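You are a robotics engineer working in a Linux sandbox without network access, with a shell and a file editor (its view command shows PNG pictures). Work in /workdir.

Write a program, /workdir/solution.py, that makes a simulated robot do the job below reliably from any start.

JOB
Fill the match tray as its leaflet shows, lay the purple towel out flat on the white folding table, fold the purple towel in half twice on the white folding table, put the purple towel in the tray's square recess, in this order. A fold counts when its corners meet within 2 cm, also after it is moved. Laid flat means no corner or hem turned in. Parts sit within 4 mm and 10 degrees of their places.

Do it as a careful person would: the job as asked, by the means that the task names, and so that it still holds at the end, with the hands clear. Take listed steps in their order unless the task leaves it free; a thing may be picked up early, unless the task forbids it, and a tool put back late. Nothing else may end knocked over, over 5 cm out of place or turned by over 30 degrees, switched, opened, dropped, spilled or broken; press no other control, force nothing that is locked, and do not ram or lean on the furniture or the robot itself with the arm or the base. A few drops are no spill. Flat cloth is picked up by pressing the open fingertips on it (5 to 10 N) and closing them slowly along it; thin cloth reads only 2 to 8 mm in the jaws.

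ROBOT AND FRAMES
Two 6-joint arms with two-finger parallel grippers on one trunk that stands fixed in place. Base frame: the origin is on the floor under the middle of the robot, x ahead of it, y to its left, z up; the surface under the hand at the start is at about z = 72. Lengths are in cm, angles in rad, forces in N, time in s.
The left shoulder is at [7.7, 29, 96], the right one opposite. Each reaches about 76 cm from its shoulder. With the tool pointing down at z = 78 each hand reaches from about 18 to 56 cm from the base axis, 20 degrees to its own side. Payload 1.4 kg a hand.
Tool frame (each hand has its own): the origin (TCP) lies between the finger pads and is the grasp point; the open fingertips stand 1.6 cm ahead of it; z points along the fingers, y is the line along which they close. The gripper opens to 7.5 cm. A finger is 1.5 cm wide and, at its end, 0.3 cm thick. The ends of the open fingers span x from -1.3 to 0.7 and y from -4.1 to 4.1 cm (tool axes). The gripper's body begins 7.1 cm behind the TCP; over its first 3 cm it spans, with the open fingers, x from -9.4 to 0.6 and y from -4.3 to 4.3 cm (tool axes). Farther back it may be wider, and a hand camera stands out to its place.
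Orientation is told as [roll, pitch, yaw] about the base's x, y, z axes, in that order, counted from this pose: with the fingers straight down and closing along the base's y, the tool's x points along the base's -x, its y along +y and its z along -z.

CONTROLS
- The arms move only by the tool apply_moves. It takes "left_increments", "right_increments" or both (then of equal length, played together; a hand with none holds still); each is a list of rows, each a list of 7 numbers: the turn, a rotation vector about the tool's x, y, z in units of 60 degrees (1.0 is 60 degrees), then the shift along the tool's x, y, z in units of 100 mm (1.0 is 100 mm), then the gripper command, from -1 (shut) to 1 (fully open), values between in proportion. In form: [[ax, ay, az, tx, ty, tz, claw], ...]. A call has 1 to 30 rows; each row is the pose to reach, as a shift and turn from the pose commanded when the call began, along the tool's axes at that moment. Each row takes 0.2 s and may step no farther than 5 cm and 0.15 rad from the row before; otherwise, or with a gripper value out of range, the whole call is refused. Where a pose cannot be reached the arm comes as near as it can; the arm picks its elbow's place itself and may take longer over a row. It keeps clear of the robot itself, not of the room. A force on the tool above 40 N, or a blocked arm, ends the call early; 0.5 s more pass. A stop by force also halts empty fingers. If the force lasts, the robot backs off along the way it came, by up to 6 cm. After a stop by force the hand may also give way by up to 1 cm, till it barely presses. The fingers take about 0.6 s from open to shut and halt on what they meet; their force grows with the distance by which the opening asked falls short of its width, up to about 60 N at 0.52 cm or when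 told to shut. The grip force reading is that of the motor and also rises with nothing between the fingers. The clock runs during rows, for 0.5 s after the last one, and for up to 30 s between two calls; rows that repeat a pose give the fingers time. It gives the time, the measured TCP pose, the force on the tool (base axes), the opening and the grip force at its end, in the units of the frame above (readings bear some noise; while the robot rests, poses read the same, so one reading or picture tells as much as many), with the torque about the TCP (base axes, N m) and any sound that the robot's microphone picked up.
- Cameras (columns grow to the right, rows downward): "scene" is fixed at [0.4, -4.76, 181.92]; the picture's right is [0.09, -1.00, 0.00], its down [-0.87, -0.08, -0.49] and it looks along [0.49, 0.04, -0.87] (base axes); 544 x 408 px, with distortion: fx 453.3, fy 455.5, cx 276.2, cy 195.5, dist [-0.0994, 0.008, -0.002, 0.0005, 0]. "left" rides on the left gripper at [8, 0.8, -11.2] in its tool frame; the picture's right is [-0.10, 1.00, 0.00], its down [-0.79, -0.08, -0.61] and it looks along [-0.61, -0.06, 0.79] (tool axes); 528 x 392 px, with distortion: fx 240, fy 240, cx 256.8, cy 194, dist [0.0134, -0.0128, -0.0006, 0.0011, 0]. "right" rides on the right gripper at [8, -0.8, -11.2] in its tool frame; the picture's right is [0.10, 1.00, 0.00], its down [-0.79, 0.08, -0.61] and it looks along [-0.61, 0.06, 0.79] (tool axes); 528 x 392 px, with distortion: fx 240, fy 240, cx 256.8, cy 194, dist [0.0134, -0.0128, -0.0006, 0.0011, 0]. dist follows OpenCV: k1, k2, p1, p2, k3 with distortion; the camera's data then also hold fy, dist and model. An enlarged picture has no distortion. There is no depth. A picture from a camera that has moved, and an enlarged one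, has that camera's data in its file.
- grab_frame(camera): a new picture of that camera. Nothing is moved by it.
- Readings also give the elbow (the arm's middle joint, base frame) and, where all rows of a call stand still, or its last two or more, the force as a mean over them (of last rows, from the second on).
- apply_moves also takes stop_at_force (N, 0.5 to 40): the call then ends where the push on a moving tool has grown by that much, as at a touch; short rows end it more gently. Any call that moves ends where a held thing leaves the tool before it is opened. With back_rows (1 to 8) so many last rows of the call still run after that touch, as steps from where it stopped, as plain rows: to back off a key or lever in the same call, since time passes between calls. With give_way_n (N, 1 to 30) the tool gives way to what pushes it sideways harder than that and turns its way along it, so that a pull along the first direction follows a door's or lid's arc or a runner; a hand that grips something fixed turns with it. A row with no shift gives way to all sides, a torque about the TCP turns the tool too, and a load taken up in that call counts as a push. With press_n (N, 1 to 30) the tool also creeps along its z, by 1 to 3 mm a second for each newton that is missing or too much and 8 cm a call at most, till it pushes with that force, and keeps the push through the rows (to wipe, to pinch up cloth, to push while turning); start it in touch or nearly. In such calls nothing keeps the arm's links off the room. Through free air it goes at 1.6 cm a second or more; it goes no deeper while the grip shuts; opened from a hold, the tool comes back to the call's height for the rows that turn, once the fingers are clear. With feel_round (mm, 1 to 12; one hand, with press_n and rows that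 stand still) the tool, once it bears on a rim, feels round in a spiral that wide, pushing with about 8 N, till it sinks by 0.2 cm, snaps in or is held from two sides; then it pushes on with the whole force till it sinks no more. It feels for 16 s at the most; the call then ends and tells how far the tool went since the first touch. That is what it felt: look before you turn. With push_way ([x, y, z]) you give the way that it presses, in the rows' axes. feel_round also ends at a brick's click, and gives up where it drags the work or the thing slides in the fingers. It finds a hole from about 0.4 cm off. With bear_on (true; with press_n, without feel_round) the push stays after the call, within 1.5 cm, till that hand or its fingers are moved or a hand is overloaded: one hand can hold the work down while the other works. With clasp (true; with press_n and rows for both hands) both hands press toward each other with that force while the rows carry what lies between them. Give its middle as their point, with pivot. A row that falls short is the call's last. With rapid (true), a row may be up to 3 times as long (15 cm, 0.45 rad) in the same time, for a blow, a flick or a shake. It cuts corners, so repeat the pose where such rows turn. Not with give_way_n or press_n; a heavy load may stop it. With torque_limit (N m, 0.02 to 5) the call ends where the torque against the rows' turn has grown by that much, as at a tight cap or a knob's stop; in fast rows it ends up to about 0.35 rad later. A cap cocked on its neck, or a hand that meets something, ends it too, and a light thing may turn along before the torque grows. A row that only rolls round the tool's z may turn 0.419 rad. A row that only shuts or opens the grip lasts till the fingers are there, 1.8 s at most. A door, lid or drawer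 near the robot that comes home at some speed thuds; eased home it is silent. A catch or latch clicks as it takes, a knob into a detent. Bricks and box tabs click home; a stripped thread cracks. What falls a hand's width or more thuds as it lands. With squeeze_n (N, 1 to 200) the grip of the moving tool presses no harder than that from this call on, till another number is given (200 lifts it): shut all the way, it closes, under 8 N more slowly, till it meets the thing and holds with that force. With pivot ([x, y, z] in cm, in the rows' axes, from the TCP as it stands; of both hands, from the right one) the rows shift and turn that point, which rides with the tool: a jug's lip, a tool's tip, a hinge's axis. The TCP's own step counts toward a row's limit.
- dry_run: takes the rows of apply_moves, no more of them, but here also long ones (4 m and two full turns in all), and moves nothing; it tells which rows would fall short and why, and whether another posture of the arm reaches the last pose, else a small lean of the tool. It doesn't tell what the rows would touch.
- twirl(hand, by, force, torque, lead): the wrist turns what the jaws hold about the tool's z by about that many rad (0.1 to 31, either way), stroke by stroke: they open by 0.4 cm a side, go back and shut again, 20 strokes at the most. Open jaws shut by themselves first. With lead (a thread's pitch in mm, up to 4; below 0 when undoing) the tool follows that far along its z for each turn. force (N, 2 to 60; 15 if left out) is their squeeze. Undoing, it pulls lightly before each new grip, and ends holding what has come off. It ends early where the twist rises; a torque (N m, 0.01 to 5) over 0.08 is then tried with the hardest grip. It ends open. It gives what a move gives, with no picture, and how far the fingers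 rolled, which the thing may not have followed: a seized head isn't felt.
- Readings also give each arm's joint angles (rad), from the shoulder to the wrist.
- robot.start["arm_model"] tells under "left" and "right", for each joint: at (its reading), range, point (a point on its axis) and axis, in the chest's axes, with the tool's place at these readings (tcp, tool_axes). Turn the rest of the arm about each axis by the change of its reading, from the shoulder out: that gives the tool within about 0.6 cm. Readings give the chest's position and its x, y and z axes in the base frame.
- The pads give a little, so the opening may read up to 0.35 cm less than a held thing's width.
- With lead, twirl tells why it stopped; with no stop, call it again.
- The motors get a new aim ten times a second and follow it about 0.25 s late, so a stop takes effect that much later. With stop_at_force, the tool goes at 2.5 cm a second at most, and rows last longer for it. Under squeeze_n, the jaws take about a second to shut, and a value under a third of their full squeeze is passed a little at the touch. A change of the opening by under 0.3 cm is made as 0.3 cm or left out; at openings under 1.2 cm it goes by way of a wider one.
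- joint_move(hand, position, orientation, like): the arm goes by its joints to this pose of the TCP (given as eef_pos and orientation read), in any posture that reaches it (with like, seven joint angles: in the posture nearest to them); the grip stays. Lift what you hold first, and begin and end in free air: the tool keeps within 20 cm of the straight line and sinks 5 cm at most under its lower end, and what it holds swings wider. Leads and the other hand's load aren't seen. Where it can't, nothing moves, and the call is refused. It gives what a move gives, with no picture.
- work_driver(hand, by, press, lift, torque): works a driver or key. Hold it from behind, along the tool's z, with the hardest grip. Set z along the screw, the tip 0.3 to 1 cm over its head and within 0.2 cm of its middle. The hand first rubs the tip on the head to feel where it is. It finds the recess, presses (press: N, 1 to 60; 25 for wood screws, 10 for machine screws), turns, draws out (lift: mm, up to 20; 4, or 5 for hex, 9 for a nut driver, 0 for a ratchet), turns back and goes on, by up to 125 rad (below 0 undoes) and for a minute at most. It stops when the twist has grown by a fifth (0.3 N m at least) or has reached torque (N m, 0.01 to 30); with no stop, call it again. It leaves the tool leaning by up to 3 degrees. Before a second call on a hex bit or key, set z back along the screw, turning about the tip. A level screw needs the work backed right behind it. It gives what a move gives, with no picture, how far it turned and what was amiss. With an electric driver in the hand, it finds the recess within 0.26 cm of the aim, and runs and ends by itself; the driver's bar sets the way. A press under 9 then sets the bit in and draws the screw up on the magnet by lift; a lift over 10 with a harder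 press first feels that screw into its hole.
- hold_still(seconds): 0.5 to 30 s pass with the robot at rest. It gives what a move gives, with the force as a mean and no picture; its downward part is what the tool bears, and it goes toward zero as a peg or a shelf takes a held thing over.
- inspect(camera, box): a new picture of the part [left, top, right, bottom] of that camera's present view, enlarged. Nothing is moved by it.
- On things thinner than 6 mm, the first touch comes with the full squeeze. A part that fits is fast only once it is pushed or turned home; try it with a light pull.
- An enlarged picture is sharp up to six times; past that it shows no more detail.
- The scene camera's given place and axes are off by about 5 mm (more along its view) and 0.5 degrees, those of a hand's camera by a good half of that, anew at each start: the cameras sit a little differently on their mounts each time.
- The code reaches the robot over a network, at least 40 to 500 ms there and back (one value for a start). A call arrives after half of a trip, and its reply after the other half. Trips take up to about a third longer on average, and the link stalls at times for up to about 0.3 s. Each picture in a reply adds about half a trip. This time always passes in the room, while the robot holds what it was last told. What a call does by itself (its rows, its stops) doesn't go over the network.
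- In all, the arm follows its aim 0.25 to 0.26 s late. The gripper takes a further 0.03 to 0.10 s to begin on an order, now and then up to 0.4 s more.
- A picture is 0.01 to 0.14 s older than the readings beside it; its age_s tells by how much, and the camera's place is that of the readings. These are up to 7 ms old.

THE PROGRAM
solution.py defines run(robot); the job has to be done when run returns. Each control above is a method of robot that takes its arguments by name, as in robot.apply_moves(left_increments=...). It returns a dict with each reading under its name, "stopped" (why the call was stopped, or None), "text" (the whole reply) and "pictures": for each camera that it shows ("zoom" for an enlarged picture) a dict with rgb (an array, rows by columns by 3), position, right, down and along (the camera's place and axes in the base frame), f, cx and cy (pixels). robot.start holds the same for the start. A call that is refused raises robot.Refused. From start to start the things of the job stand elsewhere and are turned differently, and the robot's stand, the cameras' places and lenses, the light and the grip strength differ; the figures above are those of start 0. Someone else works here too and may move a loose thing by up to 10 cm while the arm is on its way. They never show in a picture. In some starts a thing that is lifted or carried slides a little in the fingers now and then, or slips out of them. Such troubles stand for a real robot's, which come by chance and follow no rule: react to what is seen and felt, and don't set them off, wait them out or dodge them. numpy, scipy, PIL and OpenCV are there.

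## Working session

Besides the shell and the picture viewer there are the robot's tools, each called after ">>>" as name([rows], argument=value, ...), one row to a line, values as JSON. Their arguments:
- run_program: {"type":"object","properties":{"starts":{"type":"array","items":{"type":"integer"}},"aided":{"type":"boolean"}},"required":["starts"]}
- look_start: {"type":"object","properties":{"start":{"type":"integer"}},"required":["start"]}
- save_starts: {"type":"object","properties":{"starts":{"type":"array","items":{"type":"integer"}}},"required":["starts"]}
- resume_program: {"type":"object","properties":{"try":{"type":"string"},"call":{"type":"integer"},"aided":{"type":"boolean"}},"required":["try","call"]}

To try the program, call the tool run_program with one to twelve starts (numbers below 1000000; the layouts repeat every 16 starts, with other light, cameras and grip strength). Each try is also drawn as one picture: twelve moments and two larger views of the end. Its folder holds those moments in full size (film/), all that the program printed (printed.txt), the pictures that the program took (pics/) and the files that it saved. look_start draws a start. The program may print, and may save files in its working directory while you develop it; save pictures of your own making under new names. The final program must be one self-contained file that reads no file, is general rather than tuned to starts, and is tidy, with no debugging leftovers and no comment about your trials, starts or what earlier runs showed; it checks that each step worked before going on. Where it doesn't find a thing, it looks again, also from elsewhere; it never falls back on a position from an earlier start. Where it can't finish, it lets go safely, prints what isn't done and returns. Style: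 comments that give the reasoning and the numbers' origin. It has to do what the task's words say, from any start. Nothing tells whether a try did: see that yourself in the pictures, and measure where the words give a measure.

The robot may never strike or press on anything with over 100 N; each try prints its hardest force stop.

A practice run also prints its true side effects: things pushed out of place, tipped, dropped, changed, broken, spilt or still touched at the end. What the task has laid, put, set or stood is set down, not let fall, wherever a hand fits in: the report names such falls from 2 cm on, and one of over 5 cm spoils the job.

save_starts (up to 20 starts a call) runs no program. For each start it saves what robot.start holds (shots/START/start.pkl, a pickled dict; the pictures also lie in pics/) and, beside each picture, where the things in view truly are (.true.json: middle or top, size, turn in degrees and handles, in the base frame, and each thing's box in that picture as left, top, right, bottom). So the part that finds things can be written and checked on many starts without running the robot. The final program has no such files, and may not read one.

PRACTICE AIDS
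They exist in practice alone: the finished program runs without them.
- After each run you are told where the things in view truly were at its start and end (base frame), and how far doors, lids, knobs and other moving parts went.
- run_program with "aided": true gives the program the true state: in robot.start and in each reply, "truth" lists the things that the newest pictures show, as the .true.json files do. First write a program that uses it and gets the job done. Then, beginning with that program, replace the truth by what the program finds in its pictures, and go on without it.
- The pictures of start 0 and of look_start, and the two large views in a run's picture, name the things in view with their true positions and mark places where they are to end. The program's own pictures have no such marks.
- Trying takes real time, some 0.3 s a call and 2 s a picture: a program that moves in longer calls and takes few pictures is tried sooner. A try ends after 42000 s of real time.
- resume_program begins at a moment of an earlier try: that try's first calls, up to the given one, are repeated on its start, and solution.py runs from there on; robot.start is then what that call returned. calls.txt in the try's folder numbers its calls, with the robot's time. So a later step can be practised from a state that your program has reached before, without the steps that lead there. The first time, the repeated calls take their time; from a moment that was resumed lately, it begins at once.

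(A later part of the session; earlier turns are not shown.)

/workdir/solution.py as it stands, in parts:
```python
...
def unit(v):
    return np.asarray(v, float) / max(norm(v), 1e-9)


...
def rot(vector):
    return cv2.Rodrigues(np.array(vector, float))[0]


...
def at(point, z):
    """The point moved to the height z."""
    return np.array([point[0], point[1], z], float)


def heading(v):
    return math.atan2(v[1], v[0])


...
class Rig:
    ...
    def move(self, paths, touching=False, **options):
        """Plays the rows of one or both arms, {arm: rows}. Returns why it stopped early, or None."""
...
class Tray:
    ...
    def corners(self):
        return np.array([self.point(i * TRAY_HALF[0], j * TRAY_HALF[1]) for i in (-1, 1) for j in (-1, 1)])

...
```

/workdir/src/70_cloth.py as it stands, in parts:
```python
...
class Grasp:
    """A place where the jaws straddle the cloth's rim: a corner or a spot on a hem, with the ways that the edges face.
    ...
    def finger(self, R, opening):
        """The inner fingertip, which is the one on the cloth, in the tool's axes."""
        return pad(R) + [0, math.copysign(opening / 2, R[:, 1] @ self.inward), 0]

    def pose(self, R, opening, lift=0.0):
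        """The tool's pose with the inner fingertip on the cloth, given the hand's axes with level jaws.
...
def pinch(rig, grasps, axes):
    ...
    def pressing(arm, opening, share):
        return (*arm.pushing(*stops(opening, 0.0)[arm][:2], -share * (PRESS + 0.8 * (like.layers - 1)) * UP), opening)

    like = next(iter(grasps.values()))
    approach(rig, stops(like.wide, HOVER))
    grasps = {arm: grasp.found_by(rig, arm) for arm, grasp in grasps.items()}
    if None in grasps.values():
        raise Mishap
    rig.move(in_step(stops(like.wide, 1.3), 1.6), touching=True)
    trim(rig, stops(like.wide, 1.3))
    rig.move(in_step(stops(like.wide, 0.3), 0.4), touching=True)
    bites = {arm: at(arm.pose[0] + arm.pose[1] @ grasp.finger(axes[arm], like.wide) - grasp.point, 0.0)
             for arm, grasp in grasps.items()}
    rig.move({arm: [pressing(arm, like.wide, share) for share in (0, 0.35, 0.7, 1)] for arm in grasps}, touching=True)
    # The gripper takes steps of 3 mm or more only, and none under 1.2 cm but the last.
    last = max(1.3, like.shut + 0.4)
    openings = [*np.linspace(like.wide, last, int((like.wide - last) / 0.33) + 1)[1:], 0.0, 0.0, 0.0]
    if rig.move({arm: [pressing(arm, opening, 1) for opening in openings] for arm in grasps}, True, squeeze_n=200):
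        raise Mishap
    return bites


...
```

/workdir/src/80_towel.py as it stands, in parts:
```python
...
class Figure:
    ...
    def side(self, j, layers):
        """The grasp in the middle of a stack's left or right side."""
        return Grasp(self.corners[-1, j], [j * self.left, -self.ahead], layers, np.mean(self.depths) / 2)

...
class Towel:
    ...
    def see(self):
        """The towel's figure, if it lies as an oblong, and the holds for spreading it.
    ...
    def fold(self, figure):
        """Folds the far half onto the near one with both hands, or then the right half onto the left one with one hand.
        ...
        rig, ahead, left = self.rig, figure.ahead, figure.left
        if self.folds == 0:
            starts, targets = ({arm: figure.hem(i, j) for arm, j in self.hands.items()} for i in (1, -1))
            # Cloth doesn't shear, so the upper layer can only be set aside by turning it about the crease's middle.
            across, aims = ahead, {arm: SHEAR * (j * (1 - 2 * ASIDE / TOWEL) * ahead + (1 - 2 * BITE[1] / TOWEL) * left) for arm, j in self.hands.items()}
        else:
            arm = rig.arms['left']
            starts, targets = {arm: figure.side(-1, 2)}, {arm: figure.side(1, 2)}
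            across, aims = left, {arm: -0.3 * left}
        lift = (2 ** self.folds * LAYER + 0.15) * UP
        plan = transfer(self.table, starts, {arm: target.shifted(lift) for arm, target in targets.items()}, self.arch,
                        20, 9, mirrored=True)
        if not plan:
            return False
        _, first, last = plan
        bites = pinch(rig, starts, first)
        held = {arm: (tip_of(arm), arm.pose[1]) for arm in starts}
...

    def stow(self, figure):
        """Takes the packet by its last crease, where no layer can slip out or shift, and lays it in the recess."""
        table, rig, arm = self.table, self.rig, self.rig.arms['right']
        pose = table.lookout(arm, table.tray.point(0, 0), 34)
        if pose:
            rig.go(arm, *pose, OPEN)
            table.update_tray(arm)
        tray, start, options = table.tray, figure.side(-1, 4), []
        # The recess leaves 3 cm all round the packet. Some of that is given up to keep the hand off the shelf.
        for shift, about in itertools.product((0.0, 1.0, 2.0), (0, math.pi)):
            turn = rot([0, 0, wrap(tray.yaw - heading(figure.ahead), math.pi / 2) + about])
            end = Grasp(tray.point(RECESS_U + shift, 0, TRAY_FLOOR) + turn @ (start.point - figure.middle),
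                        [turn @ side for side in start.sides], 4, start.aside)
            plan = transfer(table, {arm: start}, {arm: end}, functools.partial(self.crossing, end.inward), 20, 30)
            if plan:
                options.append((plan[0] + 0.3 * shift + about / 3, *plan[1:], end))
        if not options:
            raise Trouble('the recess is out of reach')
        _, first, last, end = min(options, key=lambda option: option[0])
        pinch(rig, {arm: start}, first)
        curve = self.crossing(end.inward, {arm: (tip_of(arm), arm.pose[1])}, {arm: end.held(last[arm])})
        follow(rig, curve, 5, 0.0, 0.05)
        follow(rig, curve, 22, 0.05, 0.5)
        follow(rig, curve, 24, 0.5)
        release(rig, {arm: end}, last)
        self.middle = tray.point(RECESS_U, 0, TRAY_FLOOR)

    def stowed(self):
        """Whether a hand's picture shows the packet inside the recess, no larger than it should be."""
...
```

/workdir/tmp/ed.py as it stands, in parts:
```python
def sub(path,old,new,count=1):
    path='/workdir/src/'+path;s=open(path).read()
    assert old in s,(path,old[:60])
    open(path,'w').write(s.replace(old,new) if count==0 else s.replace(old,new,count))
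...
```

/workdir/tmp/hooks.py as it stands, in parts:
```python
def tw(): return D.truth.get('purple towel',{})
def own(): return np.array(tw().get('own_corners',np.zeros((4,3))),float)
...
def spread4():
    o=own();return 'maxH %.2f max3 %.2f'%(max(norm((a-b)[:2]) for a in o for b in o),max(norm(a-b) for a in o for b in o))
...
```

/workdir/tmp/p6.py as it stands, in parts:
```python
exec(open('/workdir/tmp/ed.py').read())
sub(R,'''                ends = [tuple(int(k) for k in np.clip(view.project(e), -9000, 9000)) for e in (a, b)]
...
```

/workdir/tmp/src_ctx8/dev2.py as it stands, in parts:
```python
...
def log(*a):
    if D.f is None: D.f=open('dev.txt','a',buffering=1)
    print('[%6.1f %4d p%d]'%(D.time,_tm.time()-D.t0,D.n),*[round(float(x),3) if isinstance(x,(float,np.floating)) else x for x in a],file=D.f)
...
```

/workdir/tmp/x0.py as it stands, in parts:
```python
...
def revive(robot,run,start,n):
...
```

>>> resume_program(try="015_start10", call=264, aided=true)

```text
start 10: the program ran to its end; ended at 630 s after 74 calls; force stops 0; side effects: none; picture: runs/017_start10/film.png
truly, at the start (base frame, cm): red match ball middle [24.1, -6.3, 75.8], turned -92.0 degrees; yellow match ball middle [41.2, 13.2, 75.1], turned -19.0 degrees; white match ball middle [37.2, 3.1, 75.1], turned -73.0 degrees; blue match chalk middle [23.8, -16.4, 73.3], turned -79.0 degrees; green match chalk middle [33.2, -16.3, 73.3], turned -79.0 degrees; sand shot timer middle [49.9, -14.5, 74.5], turned -73.0 degrees; capped tip pick middle [28.6, -14.6, 74.1], turned 87.0 degrees; round tip shaper middle [48.2, -7.0, 73.5], turned -84.0 degrees; purple towel middle [58.7, 3.3, 73.8], its own corners [[52.2, 2.7, 72.4], [57.7, -4.5, 72.4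], [62.7, -4.2, 72.3], [64.5, 16.2, 72.7]], 39% lying open; white folding table top [54.0, 30.0, 72.0], turned -90.0 degrees; tray's square recess top [33.0, -29.9, 72.4], turned -90.0 degrees; black ball rest middle [32.1, -6.6, 72.6], turned -92.0 degrees; wooden match tray middle [39.5, -29.9, 72.9], turned -90.0 degrees; match tray leaflet middle [77.7, -20.5, 85.3], turned -89.0 degrees
truly, at the end (base frame, cm): red match ball middle [46.3, -29.9, 75.9], turned 131.0 degrees; yellow match ball middle [46.3, -36.9, 75.9], turned -125.0 degrees; white match ball middle [46.3, -22.9, 75.9], turned -103.0 degrees; blue match chalk middle [53.2, -21.3, 73.7], turned -180.0 degrees; green match chalk middle [53.2, -25.9, 73.7], turned 90.0 degrees; sand shot timer middle [53.4, -30.1, 74.9], turned -133.0 degrees; capped tip pick middle [53.3, -34.1, 74.5], turned 134.0 degrees; round tip shaper middle [53.4, -38.3, 73.9], turned -28.0 degrees; purple towel middle [33.5, -29.8, 73.7], its own corners [[28.1, -24.5, 74.9], [28.3, -22.6, 73.6], [28.0, -23.0, 73.2], [28.1, -23.3, 72.7]], 25% lying open; white folding table top [54.0, 30.0, 72.0], turned -90.0 degrees; tray's square recess top [33.0, -29.9, 72.4], turned -90.0 degrees; wooden match tray middle [39.5, -29.9, 72.9], turned -90.0 degrees; black ball rest middle [32.1, -6.6, 72.6], turned -92.0 degrees; green t-shirt middle [36.9, 62.0, 75.5], its own corners (two of the hem, then the upper outer ends) [[28.8, 62.5, 72.2], [36.4, 64.3, 72.1], [38.5, 52.2, 72.1], [30.8, 69.3, 72.3]], the middle of its top edge [46.1, 56.7, 72.2], 17% lying open
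maxH 1.91 max3 2.51
```

```bash
cd /workdir && cat runs/017_start10/dev.txt | cut -c1-260; python3 tmp/fo.py 017 10
```

```text
[ 506.8   16 p2]    outline area 656 seen 1.00 miss 0.58 wavy 0.09 (array([25.7 , 25.78]), array([25.3 , 25.78])) err [0.21 0.34 0.33 0.15]
[ 506.8   16 p2] see folds None True [1.28, 1.13, 0.98, 0.86] 
      TRUE open 1.0 top 73.2 [[26.2, -2.2, 72.3], [51.7, -2.8, 72.3], [52.0, 22.1, 73.2], [26.7, 23.2, 72.8]] maxH 36.07 max3 36.07
[ 517.0   43 p3] found_by left [52.16 22.41 72.  ] [-0.14 -0.05  0.  ] to true [-0.02 -0.26  1.2 ]
[ 517.0   45 p4] found_by right [51.89 -2.89 72.  ] [-0.61  0.51  0.  ] to true [ 0.42 -0.42  0.3 ]
[ 519.5   49 p4]        pinch l inner 2.72 z 1.74 outer -0.62 z 1.75 gap 3.34 F [0.4 0.1 0.8]
[ 519.5   49 p4]        pinch r inner 2.53 z 1.84 outer -0.73 z 1.87 gap 3.26 F [ 0.2  0.  -0.6]
[ 522.1   59 p4]        pinch l inner 2.67 z 0.79 outer -0.67 z 0.81 gap 3.34 F [-0.1  0.  -0.3]
[ 522.1   59 p4]        pinch r inner 2.31 z 0.96 outer -0.95 z 1.00 gap 3.26 F [ 0.7 -0.6  0.3]
[ 523.8   76 p4]        pinch l inner 2.97 z 0.15 outer -0.35 z 0.13 gap 3.32 F [1.9 0.4 9.4]
[ 523.8   76 p4]        pinch r inner 2.78 z 0.14 outer -0.48 z 0.14 gap 3.26 F [ 0.6 -0.8  9. ]
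[ 526.5  119 p4]        pinch l inner 2.35 z 0.20 outer 1.98 z 0.20 gap 0.37 F [ 1.96 -0.06  6.96]
[ 526.5  119 p4]        pinch r inner 2.17 z 0.22 outer 1.75 z 0.22 gap 0.42 F [ 2.49 -0.16  7.2 ]
[ 526.5  119 p4] pinch [('left', (-92, 18), 'gap', 0.37, 'tip', array([49.7 , 17.45, 72.2 ]), 'bite', array([-2.8, -4.9,  0. ])), ('right', (88, 31), 'gap', 0.42, 'tip', array([49.48,  2.79, 72.22]), 'bite', array([-2.16,  5.32,  0.  ]))]
[ 528.2  147 p4] follow 4 [('l', array([47.64, 17.66, 74.89]), 'off', array([-0.02,  0.05, -0.23]), 0.35), ('r', array([47.43,  2.89, 75.14]), 'off', array([ 0.1 ,  0.03, -0.15]), 0.42)]
[ 528.2  159 p6]    own [[26.6, -2.2, 72.3], [50.9, -0.8, 74.6], [50.6, 20.9, 75.8], [27.2, 23.1, 72.8]] maxH 33.66 max3 33.71
[ 533.1  216 p6] follow 16 [('l', array([33.44, 18.56, 78.32]), 'off', array([ 0.03, -0.14,  0.07]), 0.35), ('r', array([32.42,  3.74, 78.78]), 'off', array([0.13, 0.38, 0.24]), 0.42)]
[ 533.1  221 p7] found_by left [26.48 23.45 72.  ] [ 0.42 -0.31  0.  ] to true [ 0.3  -0.04  0.8 ]
[ 533.1  227 p8] found_by right [26.12 -2.33 72.  ] [-0.11  0.37  0.  ] to true [ 0.59 -0.24  0.3 ]
[ 536.2  259 p8] follow 7 [('l', array([30.02, 18.67, 73.53]), 'off', array([-0.12, -0.  , -0.02]), 0.35), ('r', array([28.2 ,  3.95, 73.77]), 'off', array([-0.11,  0.1 ,  0.17]), 0.42)]
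[ 536.2  270 p10]    own [[26.6, -2.2, 72.3], [31.5, -0.1, 74.3], [31.9, 22.1, 75.9], [27.2, 23.1, 72.8]] maxH 25.31 max3 25.31
[ 542.0  333 p10]        release l inner 2.73 z 0.38 outer -1.30 z 0.35 gap 4.03 F [ 1.3 -0.3 -1. ]
[ 542.0  333 p10]        release r inner 2.75 z 0.37 outer -1.23 z 0.36 gap 3.98 F [ 1.  -0.1  0.2]
[ 543.6  343 p10]        release l inner 2.92 z 6.46 outer -1.11 z 6.44 gap 4.03 F [ 0.4 -0.4 -0.8]
[ 543.6  343 p10]        release r inner 2.76 z 6.38 outer -1.22 z 6.37 gap 3.98 F [ 0.1  0.4 -1.2]
[ 543.6  343 p10] fold True
[ 552.8  368 p12]    outline area 330 seen 1.00 miss 0.85 wavy 0.16 (array([12.49, 12.83]), array([25.95, 26.3 ])) err [11.69 12.55  0.25  0.96]
[ 552.8  368 p12] see folds 1 True [1.03, 0.64, 0.47, 0.41] 
      TRUE open 0.52 top 74.0 [[26.5, -2.3, 72.3], [25.0, -1.3, 73.8], [27.4, 23.8, 72.8], [27.0, 23.2, 72.6]] maxH 26.12 max3 26.12
[ 559.8  383 p13] found_by left [25.37 -2.18 72.  ] [0.   0.01 0.  ] to true [-0.37  0.87  1.8 ]
[ 561.7  387 p13]        pinch l inner 3.36 z 2.02 outer -0.64 z 1.60 gap 4.03 F [1.3 0.  0.1]
[ 563.1  392 p13]        pinch l inner 3.43 z 1.23 outer -0.57 z 0.78 gap 4.03 F [ 0.  -0.2  1. ]
[ 564.8  402 p13]        pinch l inner 3.81 z 0.37 outer -0.16 z -0.11 gap 4.00 F [ 0.2  1.5 10.3]
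[ 567.8  431 p13]        pinch l inner 3.40 z 0.37 outer 2.76 z 0.20 gap 0.66 F [ 1.27 -3.21  6.36]
[ 567.8  431 p13] pinch [('left', (-4, 10), 'gap', 0.66, 'tip', array([31.75,  0.5 , 72.29]), 'bite', array([6.51, 3.05, 0.  ]))]
[ 569.4  449 p13] follow 4 [('l', array([31.83,  2.58, 75.06]), 'off', array([-0.1 ,  0.12, -0.15]), 0.62)]
[ 569.4  451 p14]    own [[28.4, -1.2, 74.8], [25.3, 0.5, 77.0], [27.3, 23.4, 72.8], [27.0, 22.7, 72.5]] maxH 24.62 max3 24.71
[ 573.9  494 p14] follow 16 [('l', array([33.05, 16.69, 78.81]), 'off', array([-0.13,  0.47, -0.02]), 0.53)]
[ 573.9  498 p15] found_by left [27.48 24.04 72.  ] [-0.04 -0.64  0.  ] to true [-0.14  0.    0.8 ]
[ 576.5  526 p15] follow 7 [('l', array([33.33, 19.46, 74.29]), 'off', array([-0.12,  0.33, -0.14]), 0.53)]
[ 576.5  533 p16]    own [[29.3, 17.0, 75.2], [27.5, 22.8, 76.0], [27.3, 23.4, 72.8], [26.9, 22.7, 72.5]] maxH 6.71 max3 7.12
[ 580.8  575 p16]        release l inner 3.50 z 0.77 outer -1.43 z 0.31 gap 4.95 F [-0.2  0.5 -1.3]
[ 582.5  583 p16]        release l inner 3.59 z 6.74 outer -1.34 z 6.28 gap 4.95 F [ 0.8  0.3 -2.8]
[ 582.5  583 p16] fold True
[ 586.6  596 p18]    outline area 164 seen 1.00 miss 0.62 wavy 0.13 (array([13.17, 11.94]), array([12.47, 13.8 ])) err [16.24 11.53  0.19 12.6 ]
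[ 586.6  596 p18] see folds 2 True [0.09, 0.08, 0.07, 0.07] 
      TRUE open 0.27 top 76.1 [[28.6, 22.8, 74.5], [27.2, 23.9, 73.3], [27.2, 23.5, 72.6], [26.8, 22.8, 72.4]] maxH 1.80 max3 2.77
[ 591.3  606 p19] fit q 1.0 dc [ 0.1  -0.09  0.06] dR [ 0.02 -0.24  0.06]
[ 596.8  621 p20] found_by right [26.79 10.2  72.  ] [-0.61  0.64  0.  ] to true [ 0.62 11.96  0.4 ]
[ 598.8  627 p20]        pinch r inner 4.33 z 3.16 outer -0.38 z 1.85 gap 4.88 F [1.1 0.1 0.6]
[ 602.6  645 p20]        pinch r inner 4.39 z 2.14 outer -0.31 z 0.83 gap 4.88 F [ 0.5 -0.7  0.3]
[ 604.3  671 p20]        pinch r inner 3.99 z 1.12 outer -0.73 z -0.11 gap 4.88 F [ 0.6 -0.1 11.9]
[ 607.5  724 p20]        pinch r inner 3.46 z 0.78 outer 2.52 z 0.26 gap 1.08 F [-0.19 -4.43 11.86]
[ 607.5  724 p20] pinch [('right', (-4, 10), 'gap', 1.08, 'tip', array([32.39, 13.44, 72.53]), 'bite', array([6.49, 4.  , 0.  ]))]
[ 609.5  759 p20] follow 5 [('r', array([32.4 , 13.01, 76.12]), 'off', array([ 0.01, -0.08, -0.1 ]), 1.08)]
[ 609.5  764 p21]    own [[28.4, 21.0, 74.6], [27.1, 22.1, 73.2], [27.1, 21.7, 72.6], [26.6, 20.9, 72.4]] maxH 1.80 max3 2.84
[ 615.1  860 p21] follow 22 [('r', array([ 33.13, -21.05,  90.85]), 'off', array([ 0.04, -0.11, -0.15]), 1.06)]
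[ 615.1  872 p23]    own [[29.1, -18.0, 83.4], [29.7, -19.0, 80.4], [29.1, -20.6, 80.4], [29.2, -21.2, 79.9]] maxH 3.20 max3 4.74
[ 621.6  962 p23] follow 24 [('r', array([ 33.15, -33.07,  73.7 ]), 'off', array([ 0.07, -0.12, -0.  ]), 1.06)]
[ 621.6  980 p25]    own [[28.1, -24.6, 74.9], [28.3, -22.6, 73.7], [28.0, -23.0, 73.2], [28.1, -23.3, 72.7]] maxH 2.01 max3 2.56
[ 625.3 1025 p25]        release r inner 4.50 z 1.69 outer -1.07 z 0.37 gap 5.72 F [ 0.1  0.1 -0.2]
[ 627.0 1040 p25]        release r inner 4.33 z 7.70 outer -1.23 z 6.37 gap 5.72 F [ 0.2  1.1 -0.3]
[ 629.2 1047 p26] fit q 1.0 dc [-0.14  0.07 -0.02] dR [ 0.09 -0.28 -0.03]
[ 629.2 1047 p26] stowed True END [[-11.2, 5.3, 74.9], [-11.0, 7.2, 73.6], [-11.3, 6.8, 73.2], [-11.2, 6.5, 72.7]] maxH 1.91 max3 2.51 top 75.8 
     CORNERS open 0.25 top 75.8 [[28.1, -24.5, 74.9], [28.3, -22.6, 73.6], [28.0, -23.0, 73.2], [28.1, -23.3, 72.7]] maxH 1.91 max3 2.51
[ 629.2 1049 p27] FINAL CORNERS open 0.25 top 75.8 [[28.1, -24.5, 74.9], [28.3, -22.6, 73.6], [28.0, -23.0, 73.2], [28.1, -23.3, 72.7]] maxH 1.91 max3 2.51
10 fold1 R [-1.5  1.0  1.5] L [ 0.4  0.6  0.2] moved [ 0.3 -0.1  0.3  0.0]
10   fold2 [ 0.0  0.0  2.2] [-1.4  1.1  1.0] [-1.4  0.7  0.3] [-1.8 -0.0  0.1] max 1.80
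10   later [ 0.0  0.0  2.6] [ 0.2  1.9  1.3] [-0.1  1.5  0.9] [-0.0  1.2  0.4] max 1.91
10   later [ 0.0  0.0  2.6] [ 0.2  1.9  1.3] [-0.1  1.5  0.9] [-0.0  1.2  0.4] max 1.91
```

```bash
cd /workdir && cat tmp/sv.py tmp/oc.py; python3 tmp/sv.py 017 10 "[4,5,8,9,11,12,13,15,17,20,21,23,25]" 4
```

```text
# sv.py RUN START "[idx]" ncols [h]
exec(open('/workdir/tmp/lib.py').read())
r,s=int(sys.argv[1]),int(sys.argv[2]);N=len(glob.glob(rundir(r,s)+'/v/*.pkl'))
sheet([show(load(r,s,i%N),len(sys.argv)>5) for i in eval(sys.argv[3]) if i<N],int(sys.argv[4]))
exec(open('/workdir/tmp/lib.py').read())
ims=[]
for r,s,n in eval(sys.argv[1]):
    v=load(r,s,n);im=show(v,label=f'{s}/{n} {v.tag}')
    t=v.truth['purple towel']
    for i,c in enumerate(t['own_corners']):
        p=v.project(np.array(c));dots(im,p,(0,255,0),3)
        if abs(p).max()<2000: cv2.putText(im,str(i+1),(int(p[0])+5,int(p[1])),0,.8,(0,0,255),2)
    ims.append(im)
sheet(ims,int(sys.argv[2]))
```

View /workdir/tmp/a.png

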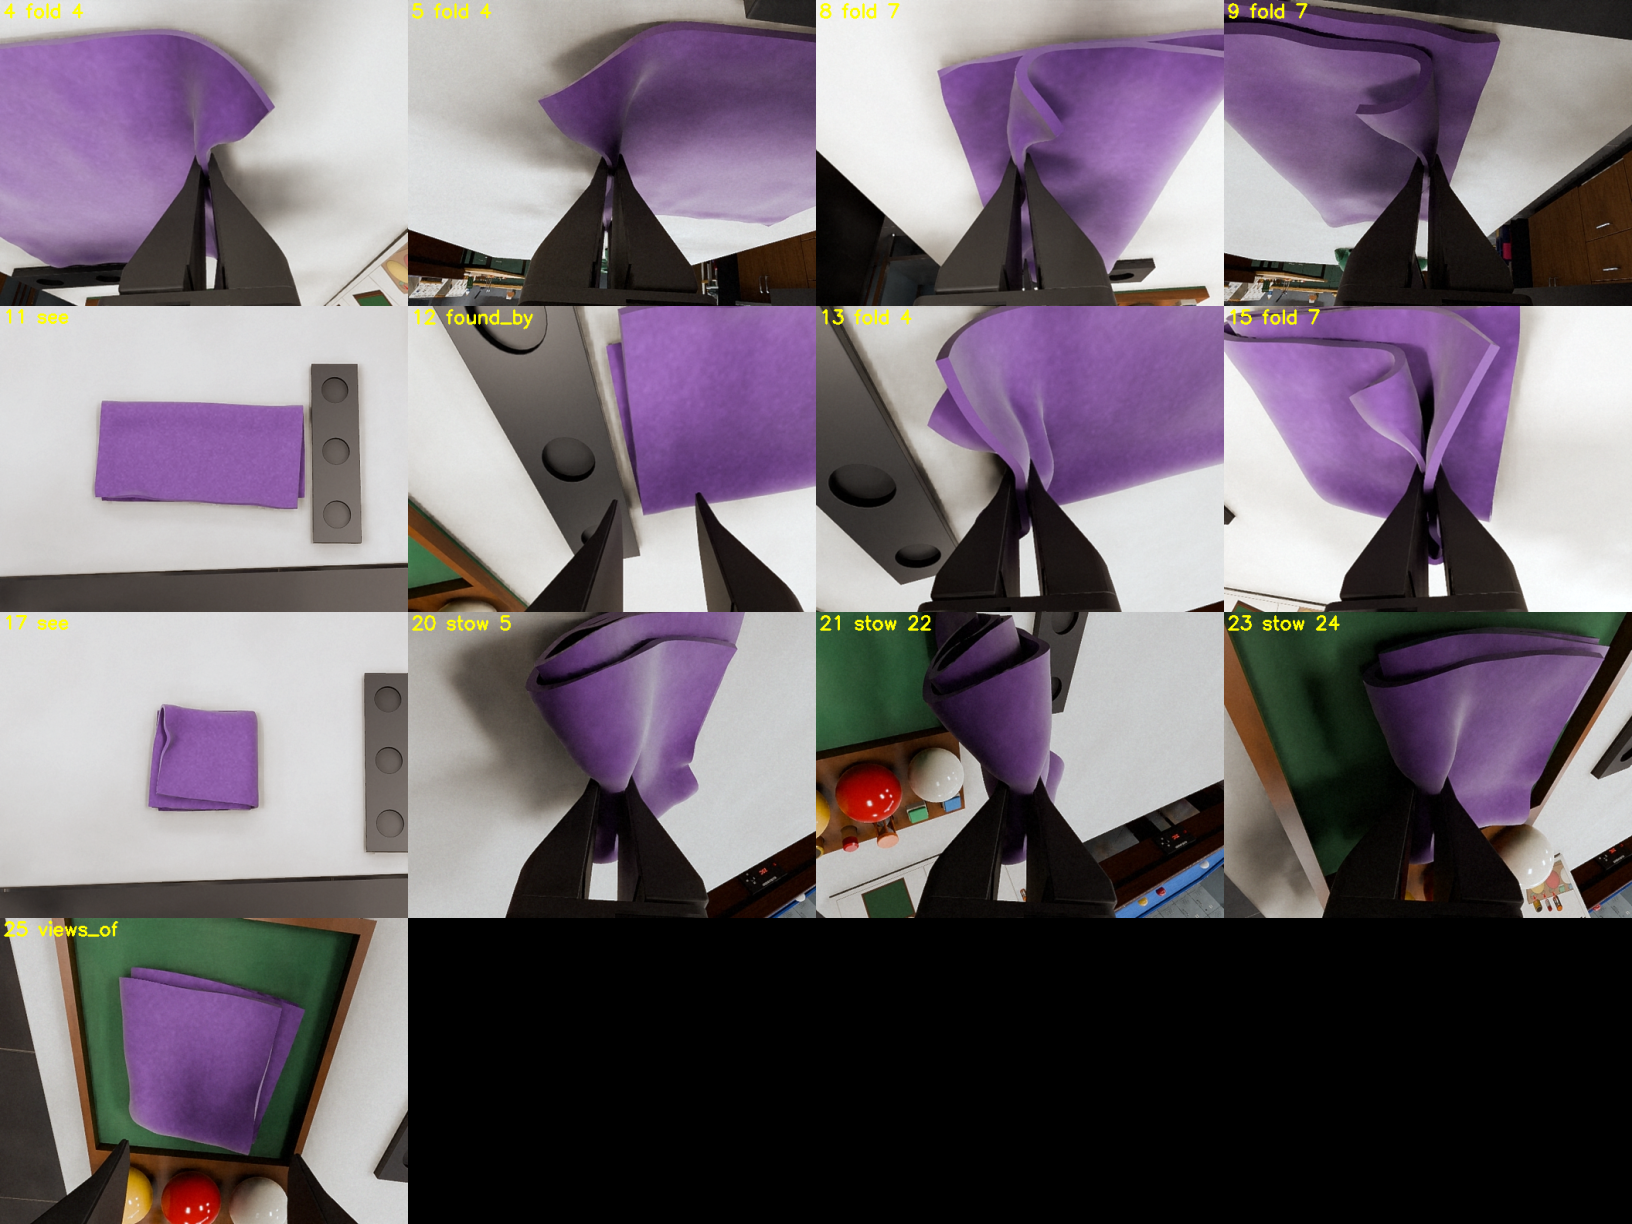

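```bash
cd /workdir && sed -n '262,345p' runs/017_start10/calls.txt | cut -c1-90 | awk 'NR%1==0' | head -90; ls runs/017_start10; cat src/50_fill.py | sed -n 1,175p
```

```text
262 496.1 s apply_moves
263 500.2 s apply_moves
264 503.4 s apply_moves
265 504.8 s hold_still
266 505.7 s joint_move
267 506.8 s joint_move
268 507.1 s grab_frame
269 507.6 s inspect
270 511.8 s apply_moves
271 515.2 s apply_moves
272 517.0 s apply_moves
273 517.3 s inspect
274 517.7 s inspect
275 519.5 s apply_moves
276 520.7 s apply_moves
277 522.1 s apply_moves
278 523.8 s apply_moves
279 526.5 s apply_moves
280 528.2 s apply_moves
281 528.5 s inspect
282 529.0 s inspect
283 533.1 s apply_moves
284 533.4 s inspect
285 533.9 s inspect
286 536.2 s apply_moves
287 536.5 s inspect
288 537.0 s inspect
289 538.6 s apply_moves
290 539.8 s apply_moves
291 542.0 s apply_moves
292 543.6 s apply_moves
293 548.0 s apply_moves
294 551.2 s apply_moves
295 552.8 s apply_moves
296 553.1 s grab_frame
297 553.5 s inspect
298 559.8 s apply_moves
299 560.1 s inspect
300 561.7 s apply_moves
301 563.1 s apply_moves
302 564.8 s apply_moves
303 567.8 s apply_moves
304 569.4 s apply_moves
305 569.7 s inspect
306 573.9 s apply_moves
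307 574.2 s inspect
308 576.5 s apply_moves
309 576.8 s inspect
310 578.2 s apply_moves
311 580.8 s apply_moves
312 582.5 s apply_moves
313 586.6 s apply_moves
314 586.9 s grab_frame
315 587.4 s inspect
316 591.3 s apply_moves
317 591.6 s grab_frame
318 596.8 s apply_moves
319 597.1 s inspect
320 598.8 s apply_moves
321 600.0 s apply_moves
322 601.3 s apply_moves
323 602.6 s apply_moves
324 604.3 s apply_moves
325 607.5 s apply_moves
326 609.5 s apply_moves
327 609.8 s inspect
328 615.1 s apply_moves
329 615.4 s inspect
330 615.8 s inspect
331 621.6 s apply_moves
332 621.9 s inspect
333 622.3 s inspect
334 625.3 s apply_moves
335 627.0 s apply_moves
336 629.2 s apply_moves
337 629.5 s inspect
338 630.0 s grab_frame
calls.txt
dev.txt
film
film.png
pics
printed.txt
solution.py
v


# ------------------------------------------------------------------------------------- what stands on the table

# The robot's own shelf, measured in side views, and the 7 mm that the robot keeps from it.
SHELF = np.array([[-9.0, -46.0, 80.8], [16.7, 46.0, 88.9]])
LEAFLET = 28.0      # the leaflet's foot lies this far along the tray from its middle, and it leans away from there


@functools.cache
def gripper_points(arm, opening):
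    """Points all over the outside of the fingers, the gripper's body, the wrist and the camera, in the tool's axes."""
    points = []
    for z in np.arange(TIP, FINGER[-1, 0], -0.75):
        low, high, thick = (np.interp(-z, -FINGER[:, 0], FINGER[:, i]) for i in (1, 2, 3))
        points += [(x, sign * (opening / 2 + y), z) for x in np.linspace(low, high, 2 + int((high - low) / 1.5))
                   for y in (0, thick) for sign in (-1, 1)]
    points += itertools.product(np.linspace(-9.4, 0.7, 5), np.linspace(-5, 5, 5), (-6.5, -9.0))
    points += [(-4.4 + 3.6 * d[0], 3.6 * d[1], z) for d in ring(np.zeros(3), 1, 8)[0] for z in (-12, -16, -20)]
    points += [(x, 0, -11.8) for x in (1, 3, 5)]
    points += itertools.product((7.2, 10.4), np.sign(arm.eye[1]) * 0.8 + np.array([-1.6, 1.6]), (-10.5, -13.7))
    return np.array(points)


def outside_box(points, low, high):
    return np.linalg.norm(np.maximum(np.maximum(low - points, points - high), 0), axis=-1)


class Table:
    """The tray, the parts and the towel, as last seen."""

    def __init__(self, rig, tray):
        self.rig, self.tray, self.first_tray = rig, tray, tray
        self.parts = [Part(name) for name in KINDS]
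        self.towel = np.zeros((0, 2))
        self.chart = self.room = None

    def holds(self, place):
        """Whether a place is in front of the robot and of the leaflet, not far from the tray and within reach."""
        u, v, _ = self.first_tray.local(place)
        return (place[0] > 12 and u < LEAFLET and abs(v) < 62
                and min(norm((place - shoulder)[:2]) for shoulder in SHOULDER.values()) < 72)

    def covered(self, view, parts, margin=0.25):
        """Where the robot or one of these parts covers a picture."""
        mask = view.hidden.copy()
        for part in parts:
            if part.centre is not None:
                mask |= hull_mask(view, part.contour(view, part.centre, part.axes), margin)
        return mask

    def note(self, view):
        """Takes in where a picture shows the parts that are not in the tray yet."""
        corners = self.tray.corners()
        tray = hull_mask(view, np.r_[corners, corners - 1.8 * UP], 0.7)
        for part in sorted(self.parts, key=lambda part: not (part.ball and part.colour)):
            if part.seated:
                continue
            # A sliver of a ball has the colour of the pick or the shaper; wood and felt have those of three parts.
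            others = [other for other in self.parts if other is not part and (other.seated or other.ball and other.colour)]
            blocked = self.covered(view, others, 0.5)
            if part.name in ('green chalk', 'timer', 'shaper'):
                blocked |= tray
            for likeness, centre, yaw in sorted(part.sightings(view, blocked), key=lambda seen: -seen[0]):
                if likeness > 0.45 and self.holds(centre) and all(norm(centre - no) > 1.5 for no in part.refuted):
                    same = part.centre is not None and norm(centre - part.centre) < 3
                    if likeness > min(part.likeness - 0.1 * same, 0.7):
                        part.centre, part.axes, part.likeness = centre, rot([0, 0, yaw]), likeness
                    break

    def overview(self):
        """Parks the arms and takes in the table from the scene camera, with the towel and the bare ground."""
        rig = self.rig
        area = np.array([self.tray.point(u, v, TABLE) for u in (-20, LEAFLET) for v in (10, 52)])
        rig.park(*rig.arms.values(), clear=area)
        whole = rig.look()
        self.chart, self.room = bare_table(whole)
        self.towel = self.chart.xy[::3, ::3][self.chart.draw(whole, purple(whole), TABLE + 1.5)[::3, ::3] > 0.5]
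        self.note(rig.look(None, area, 2.0))
        return whole

    def search(self, wanted):
        """Looks from one place after another until all the wanted parts have been seen clearly."""
        def found():
            return all(part.likeness > 0.6 for part in wanted)

        whole = self.overview()
        if not found():
            self.note(whole)
        for u, v in (-9, 25), (10, 25), (-9, 43), (12, 43), (-5, 0), (10, 0), (0, 62):
            views = self.views_of(self.tray.point(u, v, TABLE))
            while not found() and (view := next(views, None)):
                self.note(view)

    @staticmethod
    def lookout(arm, target, distance):
        """The pose, as upright as the arm allows, from which a hand's camera shows a place; or None."""
        poses = (vantage(arm, target, heading(target - SHOULDER[arm.side]) + turn * DEG, tilt * DEG, distance)
                 for turn in (0, 30, -30) for tilt in (0, 8, 15, 25, 35))
        return next(((p, R) for p, R in poses if arm.slack(p, R) > 0.1 and p[0] > 22 and p[2] > 84
                     and (p + R @ arm.eye)[2] > 94), None)

    def views_of(self, target, distance=34, margin=None):
        """Yields a picture of a place from each hand that can get one, the nearer arm first."""
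        for arm in sorted(self.rig.arms.values(), key=lambda arm: norm(target - SHOULDER[arm.side])):
            pose = self.lookout(arm, target, distance)
            if pose:
                self.rig.go(arm, *pose, OPEN)
                yield self.rig.look(arm, margin and [target], margin)

    def clearance(self, points, skip=None, ground=True):
        """How near some points come to the parts (but skip), the shelf, the leaflet and, with ground, tray and table."""
        u, v, z = self.first_tray.local(points).T
        gaps = [outside_box(points, *SHELF), np.maximum(LEAFLET + 0.6 * (z - TABLE) - u, abs(v - 10) - 24)]
        if ground:
            half = np.array([*TRAY_HALF, 0])
            gaps += [z - TABLE - 0.3, outside_box(self.tray.local(points), -half, half + TRAY_TOP * UP)]
        for part in self.parts:
            if part is not skip and part.centre is not None:
                own = (points - part.centre) @ part.axes
                if part.ball:
                    gaps.append(np.linalg.norm(own, axis=1) - BALL)
                else:
                    beside = np.hypot(own[:, 0], own[:, 1]) - part.half * (1.3 if part.square else 1)
                    gaps.append(np.hypot(np.maximum(beside, 0), np.maximum(abs(own[:, 2]) - part.height / 2, 0)))
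        return min(gap.min() for gap in gaps)

    def measure_tray(self, view, carried=(), reaches=(0.6, 0.35, 0.2, 0.12)):
        """Fits the tray in a hand's picture, leaving out what the parts hide. Returns the fitted view, or None."""
        view = copy.copy(view)
        view.hidden = self.covered(view, [part for part in self.parts if part.seated] + list(carried), 0.35)
        fitted, quality = self.tray.fit(view, 0.006, 0.4, reaches)
        return fitted if quality > 0.55 else None

    def update_tray(self, arm, carried=()):
        """Finds the tray again from above, also if it has been moved; the parts in it go along."""
        for attempt in range(3):
            view = self.rig.look(arm)
            fitted = self.measure_tray(view, carried, (1.0, 0.6, 0.35, 0.2))
            tray = self.tray.as_seen(view, fitted) if fitted else Tray.spot(self.rig.look() if attempt else view, self.tray)
            if tray:
                self.tray = tray
                for part in self.parts:
                    if part.seated:
                        part.centre, part.axes = part.seat(tray), tray.axes
            if fitted:
                return
        raise Trouble('the tray could not be found again')


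# ---------------------------------------------------------------------------------------------- filling the tray

TILTS = (-38, -30, -20, -10, 0, 8, 15, 22, 28, 34)    # degrees
LEAN = 14 * DEG     # a part goes into its pocket leaning so, which puts its low edge 4 to 8 mm ahead of the high one
SQUEEZE = 30.0      # N; some ten times a ball's weight, and gentle enough for the chalk's card box


def width_in(part, axes, R):
    """How wide a part is between the jaws."""
    return 2 * part.half * (abs(R[:, 1] @ axes[:, :2]).sum() if part.square else 1)


def jaws_for(part, axes, R):
    """The opening that takes a part in with 8 mm to spare on each side."""
    return min(OPEN, width_in(part, axes, R) + 1.6)


def hand_for(part, centre, R):
    """Where the TCP must be to hold an upright part or a ball with its middle there."""
    if part.ball:
        return centre - R @ [-0.3, 0, 0.5]
    # The fingertips take the top 1.2 to 2.2 cm only, so that they stay above the tray when the part is down in it.
    depth = min(part.height - 2.05, 1.6)
    return centre + (part.height / 2 - depth) * UP - R @ [0, 0, 1.2]
```

```bash
cd /workdir && cat > /tmp/e.py <<'EOF'
exec(open('/workdir/tmp/ed.py').read())
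W='80_towel.py'; C='70_cloth.py'; O='60_outline.py'
sub(C,'''    bites = {arm: at(arm.pose[0] + arm.pose[1] @ grasp.finger(axes[arm], like.wide) - grasp.point, 0.0)
             for arm, grasp in grasps.items()}
    rig.move({arm: [pressing(arm, like.wide, share) for share in (0, 0.35, 0.7, 1)] for arm in grasps}, touching=True)
''','''    rig.move({arm: [pressing(arm, like.wide, share) for share in (0, 0.35, 0.7, 1)] for arm in grasps}, touching=True)
    bites = {arm: at(arm.pose[0] + arm.pose[1] @ grasp.finger(axes[arm], like.wide) - grasp.point, 0.0)
             for arm, grasp in grasps.items()}
''')
sub(W,"{arm: -0.3 * left}","{arm: 0.2 * left}")
sub(W,'''    def stow(self, figure):''','''    def stow(self, figure, start=None):''')
sub(W,"tray, start, options = table.tray, figure.side(-1, 4), []","tray, start, options = table.tray, start or figure.side(-1, 4), []")
EOF
python3 /tmp/e.py
cat >> tmp/hooks.py <<'EOF'
def packet():
    """corner offsets in the packet's frame (x toward the fold-1 crease, y away from the fold-2 crease), top to bottom"""
    o=own();m=o.mean(0);d=unit((np.array(tw()['centre'])-m)*[1,1,0]);A=rot([0,0,heading(d)+math.pi/4])
    p=(o[np.argsort(-o[:,2])]-[0,0,72.3])@A
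    return 'PACKET '+' '.join('[%.1f %.1f %.1f]'%tuple(q-p[-1]*[1,1,0]) for q in p)+' '+spread4()
EOF
cat > tmp/x2.py <<'EOF'

def experiment(robot):
    w=revive(robot,15,10,67)
    for k in 0,1:
        fig,_=w.see();w.folds=k;w.fold(fig)
    fig,_=w.see();log(packet())
    w.stow(fig,Grasp(fig.corners[1,-1],[fig.ahead,-fig.left],4));w.stowed();log(packet())
    print(packet())
EOF
./build.sh src/[1-9]0_*.py src/dev2.py tmp/hooks.py tmp/x0.py tmp/x2.py; python3 -c "import ast;ast.parse(open('solution.py').read())"
```

```text
(no output)
```

>>> resume_program(try="015_start10", call=264, aided=true)

```text
start 10: the program ran to its end; ended at 636 s after 74 calls; force stops 0; side effects: none; picture: runs/018_start10/film.png
truly, at the start (base frame, cm): red match ball middle [24.1, -6.3, 75.8], turned -92.0 degrees; yellow match ball middle [41.2, 13.2, 75.1], turned -19.0 degrees; white match ball middle [37.2, 3.1, 75.1], turned -73.0 degrees; blue match chalk middle [23.8, -16.4, 73.3], turned -79.0 degrees; green match chalk middle [33.2, -16.3, 73.3], turned -79.0 degrees; sand shot timer middle [49.9, -14.5, 74.5], turned -73.0 degrees; capped tip pick middle [28.6, -14.6, 74.1], turned 87.0 degrees; round tip shaper middle [48.2, -7.0, 73.5], turned -84.0 degrees; purple towel middle [58.7, 3.3, 73.8], its own corners [[52.2, 2.7, 72.4], [57.7, -4.5, 72.4], [62.7, -4.2, 72.3], [64.5, 16.2, 72.7]], 39% lying open; white folding table top [54.0, 30.0, 72.0], turned -90.0 degrees; tray's square recess top [33.0, -29.9, 72.4], turned -90.0 degrees; black ball rest middle [32.1, -6.6, 72.6], turned -92.0 degrees; wooden match tray middle [39.5, -29.9, 72.9], turned -90.0 degrees; match tray leaflet middle [77.7, -20.5, 85.3], turned -89.0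 degrees
truly, at the end (base frame, cm): red match ball middle [46.3, -29.9, 75.9], turned 131.0 degrees; yellow match ball middle [46.3, -36.9, 75.9], turned -125.0 degrees; white match ball middle [46.3, -22.9, 75.9], turned -103.0 degrees; blue match chalk middle [53.2, -21.3, 73.7], turned -180.0 degrees; green match chalk middle [53.2, -25.9, 73.7], turned 90.0 degrees; sand shot timer middle [53.4, -30.1, 74.9], turned -133.0 degrees; capped tip pick middle [53.3, -34.1, 74.5], turned 134.0 degrees; round tip shaper middle [53.4, -38.3, 73.9], turned -28.0 degrees; purple towel middle [34.7, -28.8, 74.0], its own corners [[40.6, -34.4, 74.6], [40.3, -36.1, 72.8], [39.4, -36.4, 72.7], [39.3, -31.1, 72.7]], 27% lying open; white folding table top [54.0, 30.0, 72.0], turned -90.0 degrees; tray's square recess top [33.0, -29.9, 72.4], turned -90.0 degrees; wooden match tray middle [39.5, -29.9, 72.9], turned -90.0 degrees; black ball rest middle [32.1, -6.6, 72.6], turned -92.0 degrees; green t-shirt middle [36.9, 62.0, 75.5], its own corners (two of the hem, then the upper outer ends) [[28.8, 62.5, 72.2], [36.4, 64.3, 72.1], [38.5, 52.2, 72.1], [30.8, 69.3, 72.3]], the middle of its top edge [46.1, 56.7, 72.2], 17% lying open
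PACKET [-1.4 3.2 2.3] [-1.2 4.9 0.5] [-0.3 5.3 0.4] [0.0 0.0 0.4] maxH 5.30 max3 5.30
```

```bash
cd /workdir; grep -E "PACKET|TRUE|pinch|own|found_by|Error" runs/018_start10/dev.txt | cut -c1-220; python3 tmp/fo.py 018 10;  python3 tmp/sv.py 018 10 "[11,15,17,19,20,21,23,25]" 4
```

```text
      TRUE open 1.0 top 73.2 [[26.2, -2.2, 72.3], [51.7, -2.8, 72.3], [52.0, 22.1, 73.2], [26.7, 23.2, 72.8]] maxH 36.07 max3 36.07
[ 517.1   48 p3] found_by left [52.16 22.41 72.  ] [-0.14 -0.06  0.  ] to true [-0.02 -0.24  1.2 ]
[ 517.1   50 p4] found_by right [51.89 -2.89 72.  ] [-0.61  0.52  0.  ] to true [ 0.42 -0.43  0.3 ]
[ 519.5   56 p4]        pinch l inner 2.63 z 1.80 outer -0.71 z 1.81 gap 3.34 F [0.8 0.  0.8]
[ 519.5   56 p4]        pinch r inner 2.58 z 1.81 outer -0.68 z 1.84 gap 3.26 F [-1.1 -0.7 -0.5]
[ 522.5   66 p4]        pinch l inner 2.75 z 0.80 outer -0.59 z 0.80 gap 3.34 F [-0.3 -1.   0.7]
[ 522.5   66 p4]        pinch r inner 2.40 z 0.89 outer -0.86 z 0.92 gap 3.26 F [1.5 0.6 0.1]
[ 524.1   77 p4]        pinch l inner 2.90 z 0.08 outer -0.42 z 0.07 gap 3.32 F [ 0.2 -0.5  8.2]
[ 524.1   77 p4]        pinch r inner 2.80 z 0.14 outer -0.46 z 0.12 gap 3.26 F [ 0.6 -1.   9.3]
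[ 526.7  110 p4]        pinch l inner 2.32 z 0.18 outer 1.97 z 0.18 gap 0.35 F [ 2.86 -0.15  6.83]
[ 526.7  110 p4]        pinch r inner 2.21 z 0.22 outer 1.86 z 0.22 gap 0.35 F [2.22 0.19 7.89]
[ 526.7  110 p4] pinch [('left', (-92, 18), 'gap', 0.35, 'tip', array([49.72, 17.43, 72.18]), 'bite', array([-3.05, -4.79,  0.  ])), ('right', (88, 31), 'gap', 0.35, 'tip', array([49.41,  2.76, 72.22]), 'bite', array([-2
[ 528.5  140 p6]    own [[26.8, -2.3, 72.3], [50.9, -0.5, 74.3], [50.6, 21.1, 75.9], [27.1, 23.0, 72.8]] maxH 33.45 max3 33.57
[ 533.4  182 p7] found_by left [26.48 23.45 72.  ] [ 0.43 -0.38  0.  ] to true [ 0.19 -0.07  0.8 ]
[ 533.4  187 p8] found_by right [26.12 -2.33 72.  ] [0.1  0.24 0.  ] to true [ 0.58 -0.21  0.3 ]
[ 536.5  222 p10]    own [[26.8, -2.3, 72.3], [32.0, -0.4, 74.1], [32.3, 22.0, 75.8], [27.1, 23.0, 72.8]] maxH 25.30 max3 25.31
      TRUE open 0.52 top 74.0 [[26.7, -2.4, 72.3], [25.6, -1.6, 73.9], [27.6, 23.7, 72.7], [26.9, 23.0, 72.8]] maxH 26.12 max3 26.12
[ 559.9  301 p13] found_by left [26.14 -2.45 72.  ] [0.01 0.12 0.  ] to true [ 0.56 -0.07  0.3 ]
[ 561.8  304 p13]        pinch l inner 3.36 z 1.97 outer -0.65 z 1.54 gap 4.03 F [ 0.2 -0.5  0.2]
[ 563.2  309 p13]        pinch l inner 3.45 z 1.21 outer -0.53 z 0.76 gap 4.00 F [0.2 0.3 1.6]
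[ 564.8  320 p13]        pinch l inner 3.72 z 0.39 outer -0.25 z -0.08 gap 4.00 F [ 1.3 -0.7  9.8]
[ 568.0  352 p13]        pinch l inner 3.37 z 0.41 outer 2.70 z 0.23 gap 0.70 F [ 0.65 -3.04  6.48]
[ 568.0  352 p13] pinch [('left', (-3, 10), 'gap', 0.7, 'tip', array([32.48,  0.4 , 72.32]), 'bite', array([6.16, 3.47, 0.  ]))]
[ 569.6  373 p14]    own [[28.3, -1.6, 74.6], [26.3, 0.0, 77.0], [27.7, 23.3, 72.7], [27.0, 22.5, 72.8]] maxH 24.91 max3 24.98
[ 574.0  421 p15] found_by left [27.19 23.99 72.  ] [-0.33 -0.65  0.  ] to true [ 0.84 -0.04  0.7 ]
[ 576.8  463 p16]    own [[27.7, 18.0, 76.5], [26.9, 22.9, 75.2], [27.6, 23.4, 72.7], [26.9, 22.6, 72.7]] maxH 5.40 max3 6.60
      TRUE open 0.27 top 75.9 [[27.1, 22.1, 74.7], [26.6, 23.4, 73.2], [27.5, 23.4, 72.7], [26.8, 22.6, 72.7]] maxH 1.39 max3 2.42
[ 586.6  540 p18] PACKET [0.3 -0.5 2.4] [-0.2 0.8 0.9] [0.7 0.8 0.4] [0.0 0.0 0.4] maxH 1.39 max3 2.42
[ 597.1  577 p20] found_by right [39.1  10.03 72.  ] [-0.62  0.62  0.  ] to true [-11.38  11.45   2.7 ]
[ 598.9  583 p20]        pinch r inner 4.25 z 3.13 outer -0.19 z 1.84 gap 4.91 F [0.6 0.5 0.5]
[ 601.5  603 p20]        pinch r inner 4.32 z 2.22 outer -0.13 z 0.92 gap 4.91 F [ 0.  -1.1  0.7]
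[ 603.1  621 p20]        pinch r inner 4.22 z 1.17 outer -0.20 z -0.11 gap 4.88 F [-0.6 -1.7 12.5]
[ 606.3  669 p20]        pinch r inner 3.43 z 0.88 outer 2.64 z 0.40 gap 0.97 F [3.91 0.   9.64]
[ 606.3  669 p20] pinch [('right', (62, 18), 'gap', 0.97, 'tip', array([36.1 , 12.58, 72.64]), 'bite', array([-3.82,  2.25,  0.  ]))]
[ 608.3  702 p21]    own [[29.2, 21.8, 74.7], [28.8, 23.2, 73.2], [29.7, 23.1, 72.7], [28.8, 22.3, 72.7]] maxH 1.46 max3 2.44
[ 617.1  830 p23]    own [[41.9, -35.7, 79.5], [39.6, -36.2, 77.4], [38.9, -36.1, 77.0], [39.0, -31.1, 76.0]] maxH 5.44 max3 6.47
[ 623.5  902 p25]    own [[40.8, -34.4, 74.9], [40.5, -36.0, 72.9], [39.4, -36.4, 72.7], [39.4, -31.1, 72.7]] maxH 5.30 max3 5.30
[ 635.0  983 p26] PACKET [-1.4 3.2 2.3] [-1.2 4.9 0.5] [-0.3 5.3 0.4] [0.0 0.0 0.4] maxH 5.30 max3 5.30
10 fold1 R [-1.1  0.8  1.6] L [ 0.7  0.7 -0.1] moved [ 0.5 -0.2  0.2 -0.2]
10   fold2 [ 0.0  0.0  2.4] [-0.5  1.3  0.9] [ 0.4  1.3  0.4] [-0.3  0.5  0.4] max 1.39
10   later [ 0.0  0.0  2.3] [-0.3 -1.7  0.5] [-1.2 -2.0  0.4] [-1.4  3.3  0.4] max 5.30
```

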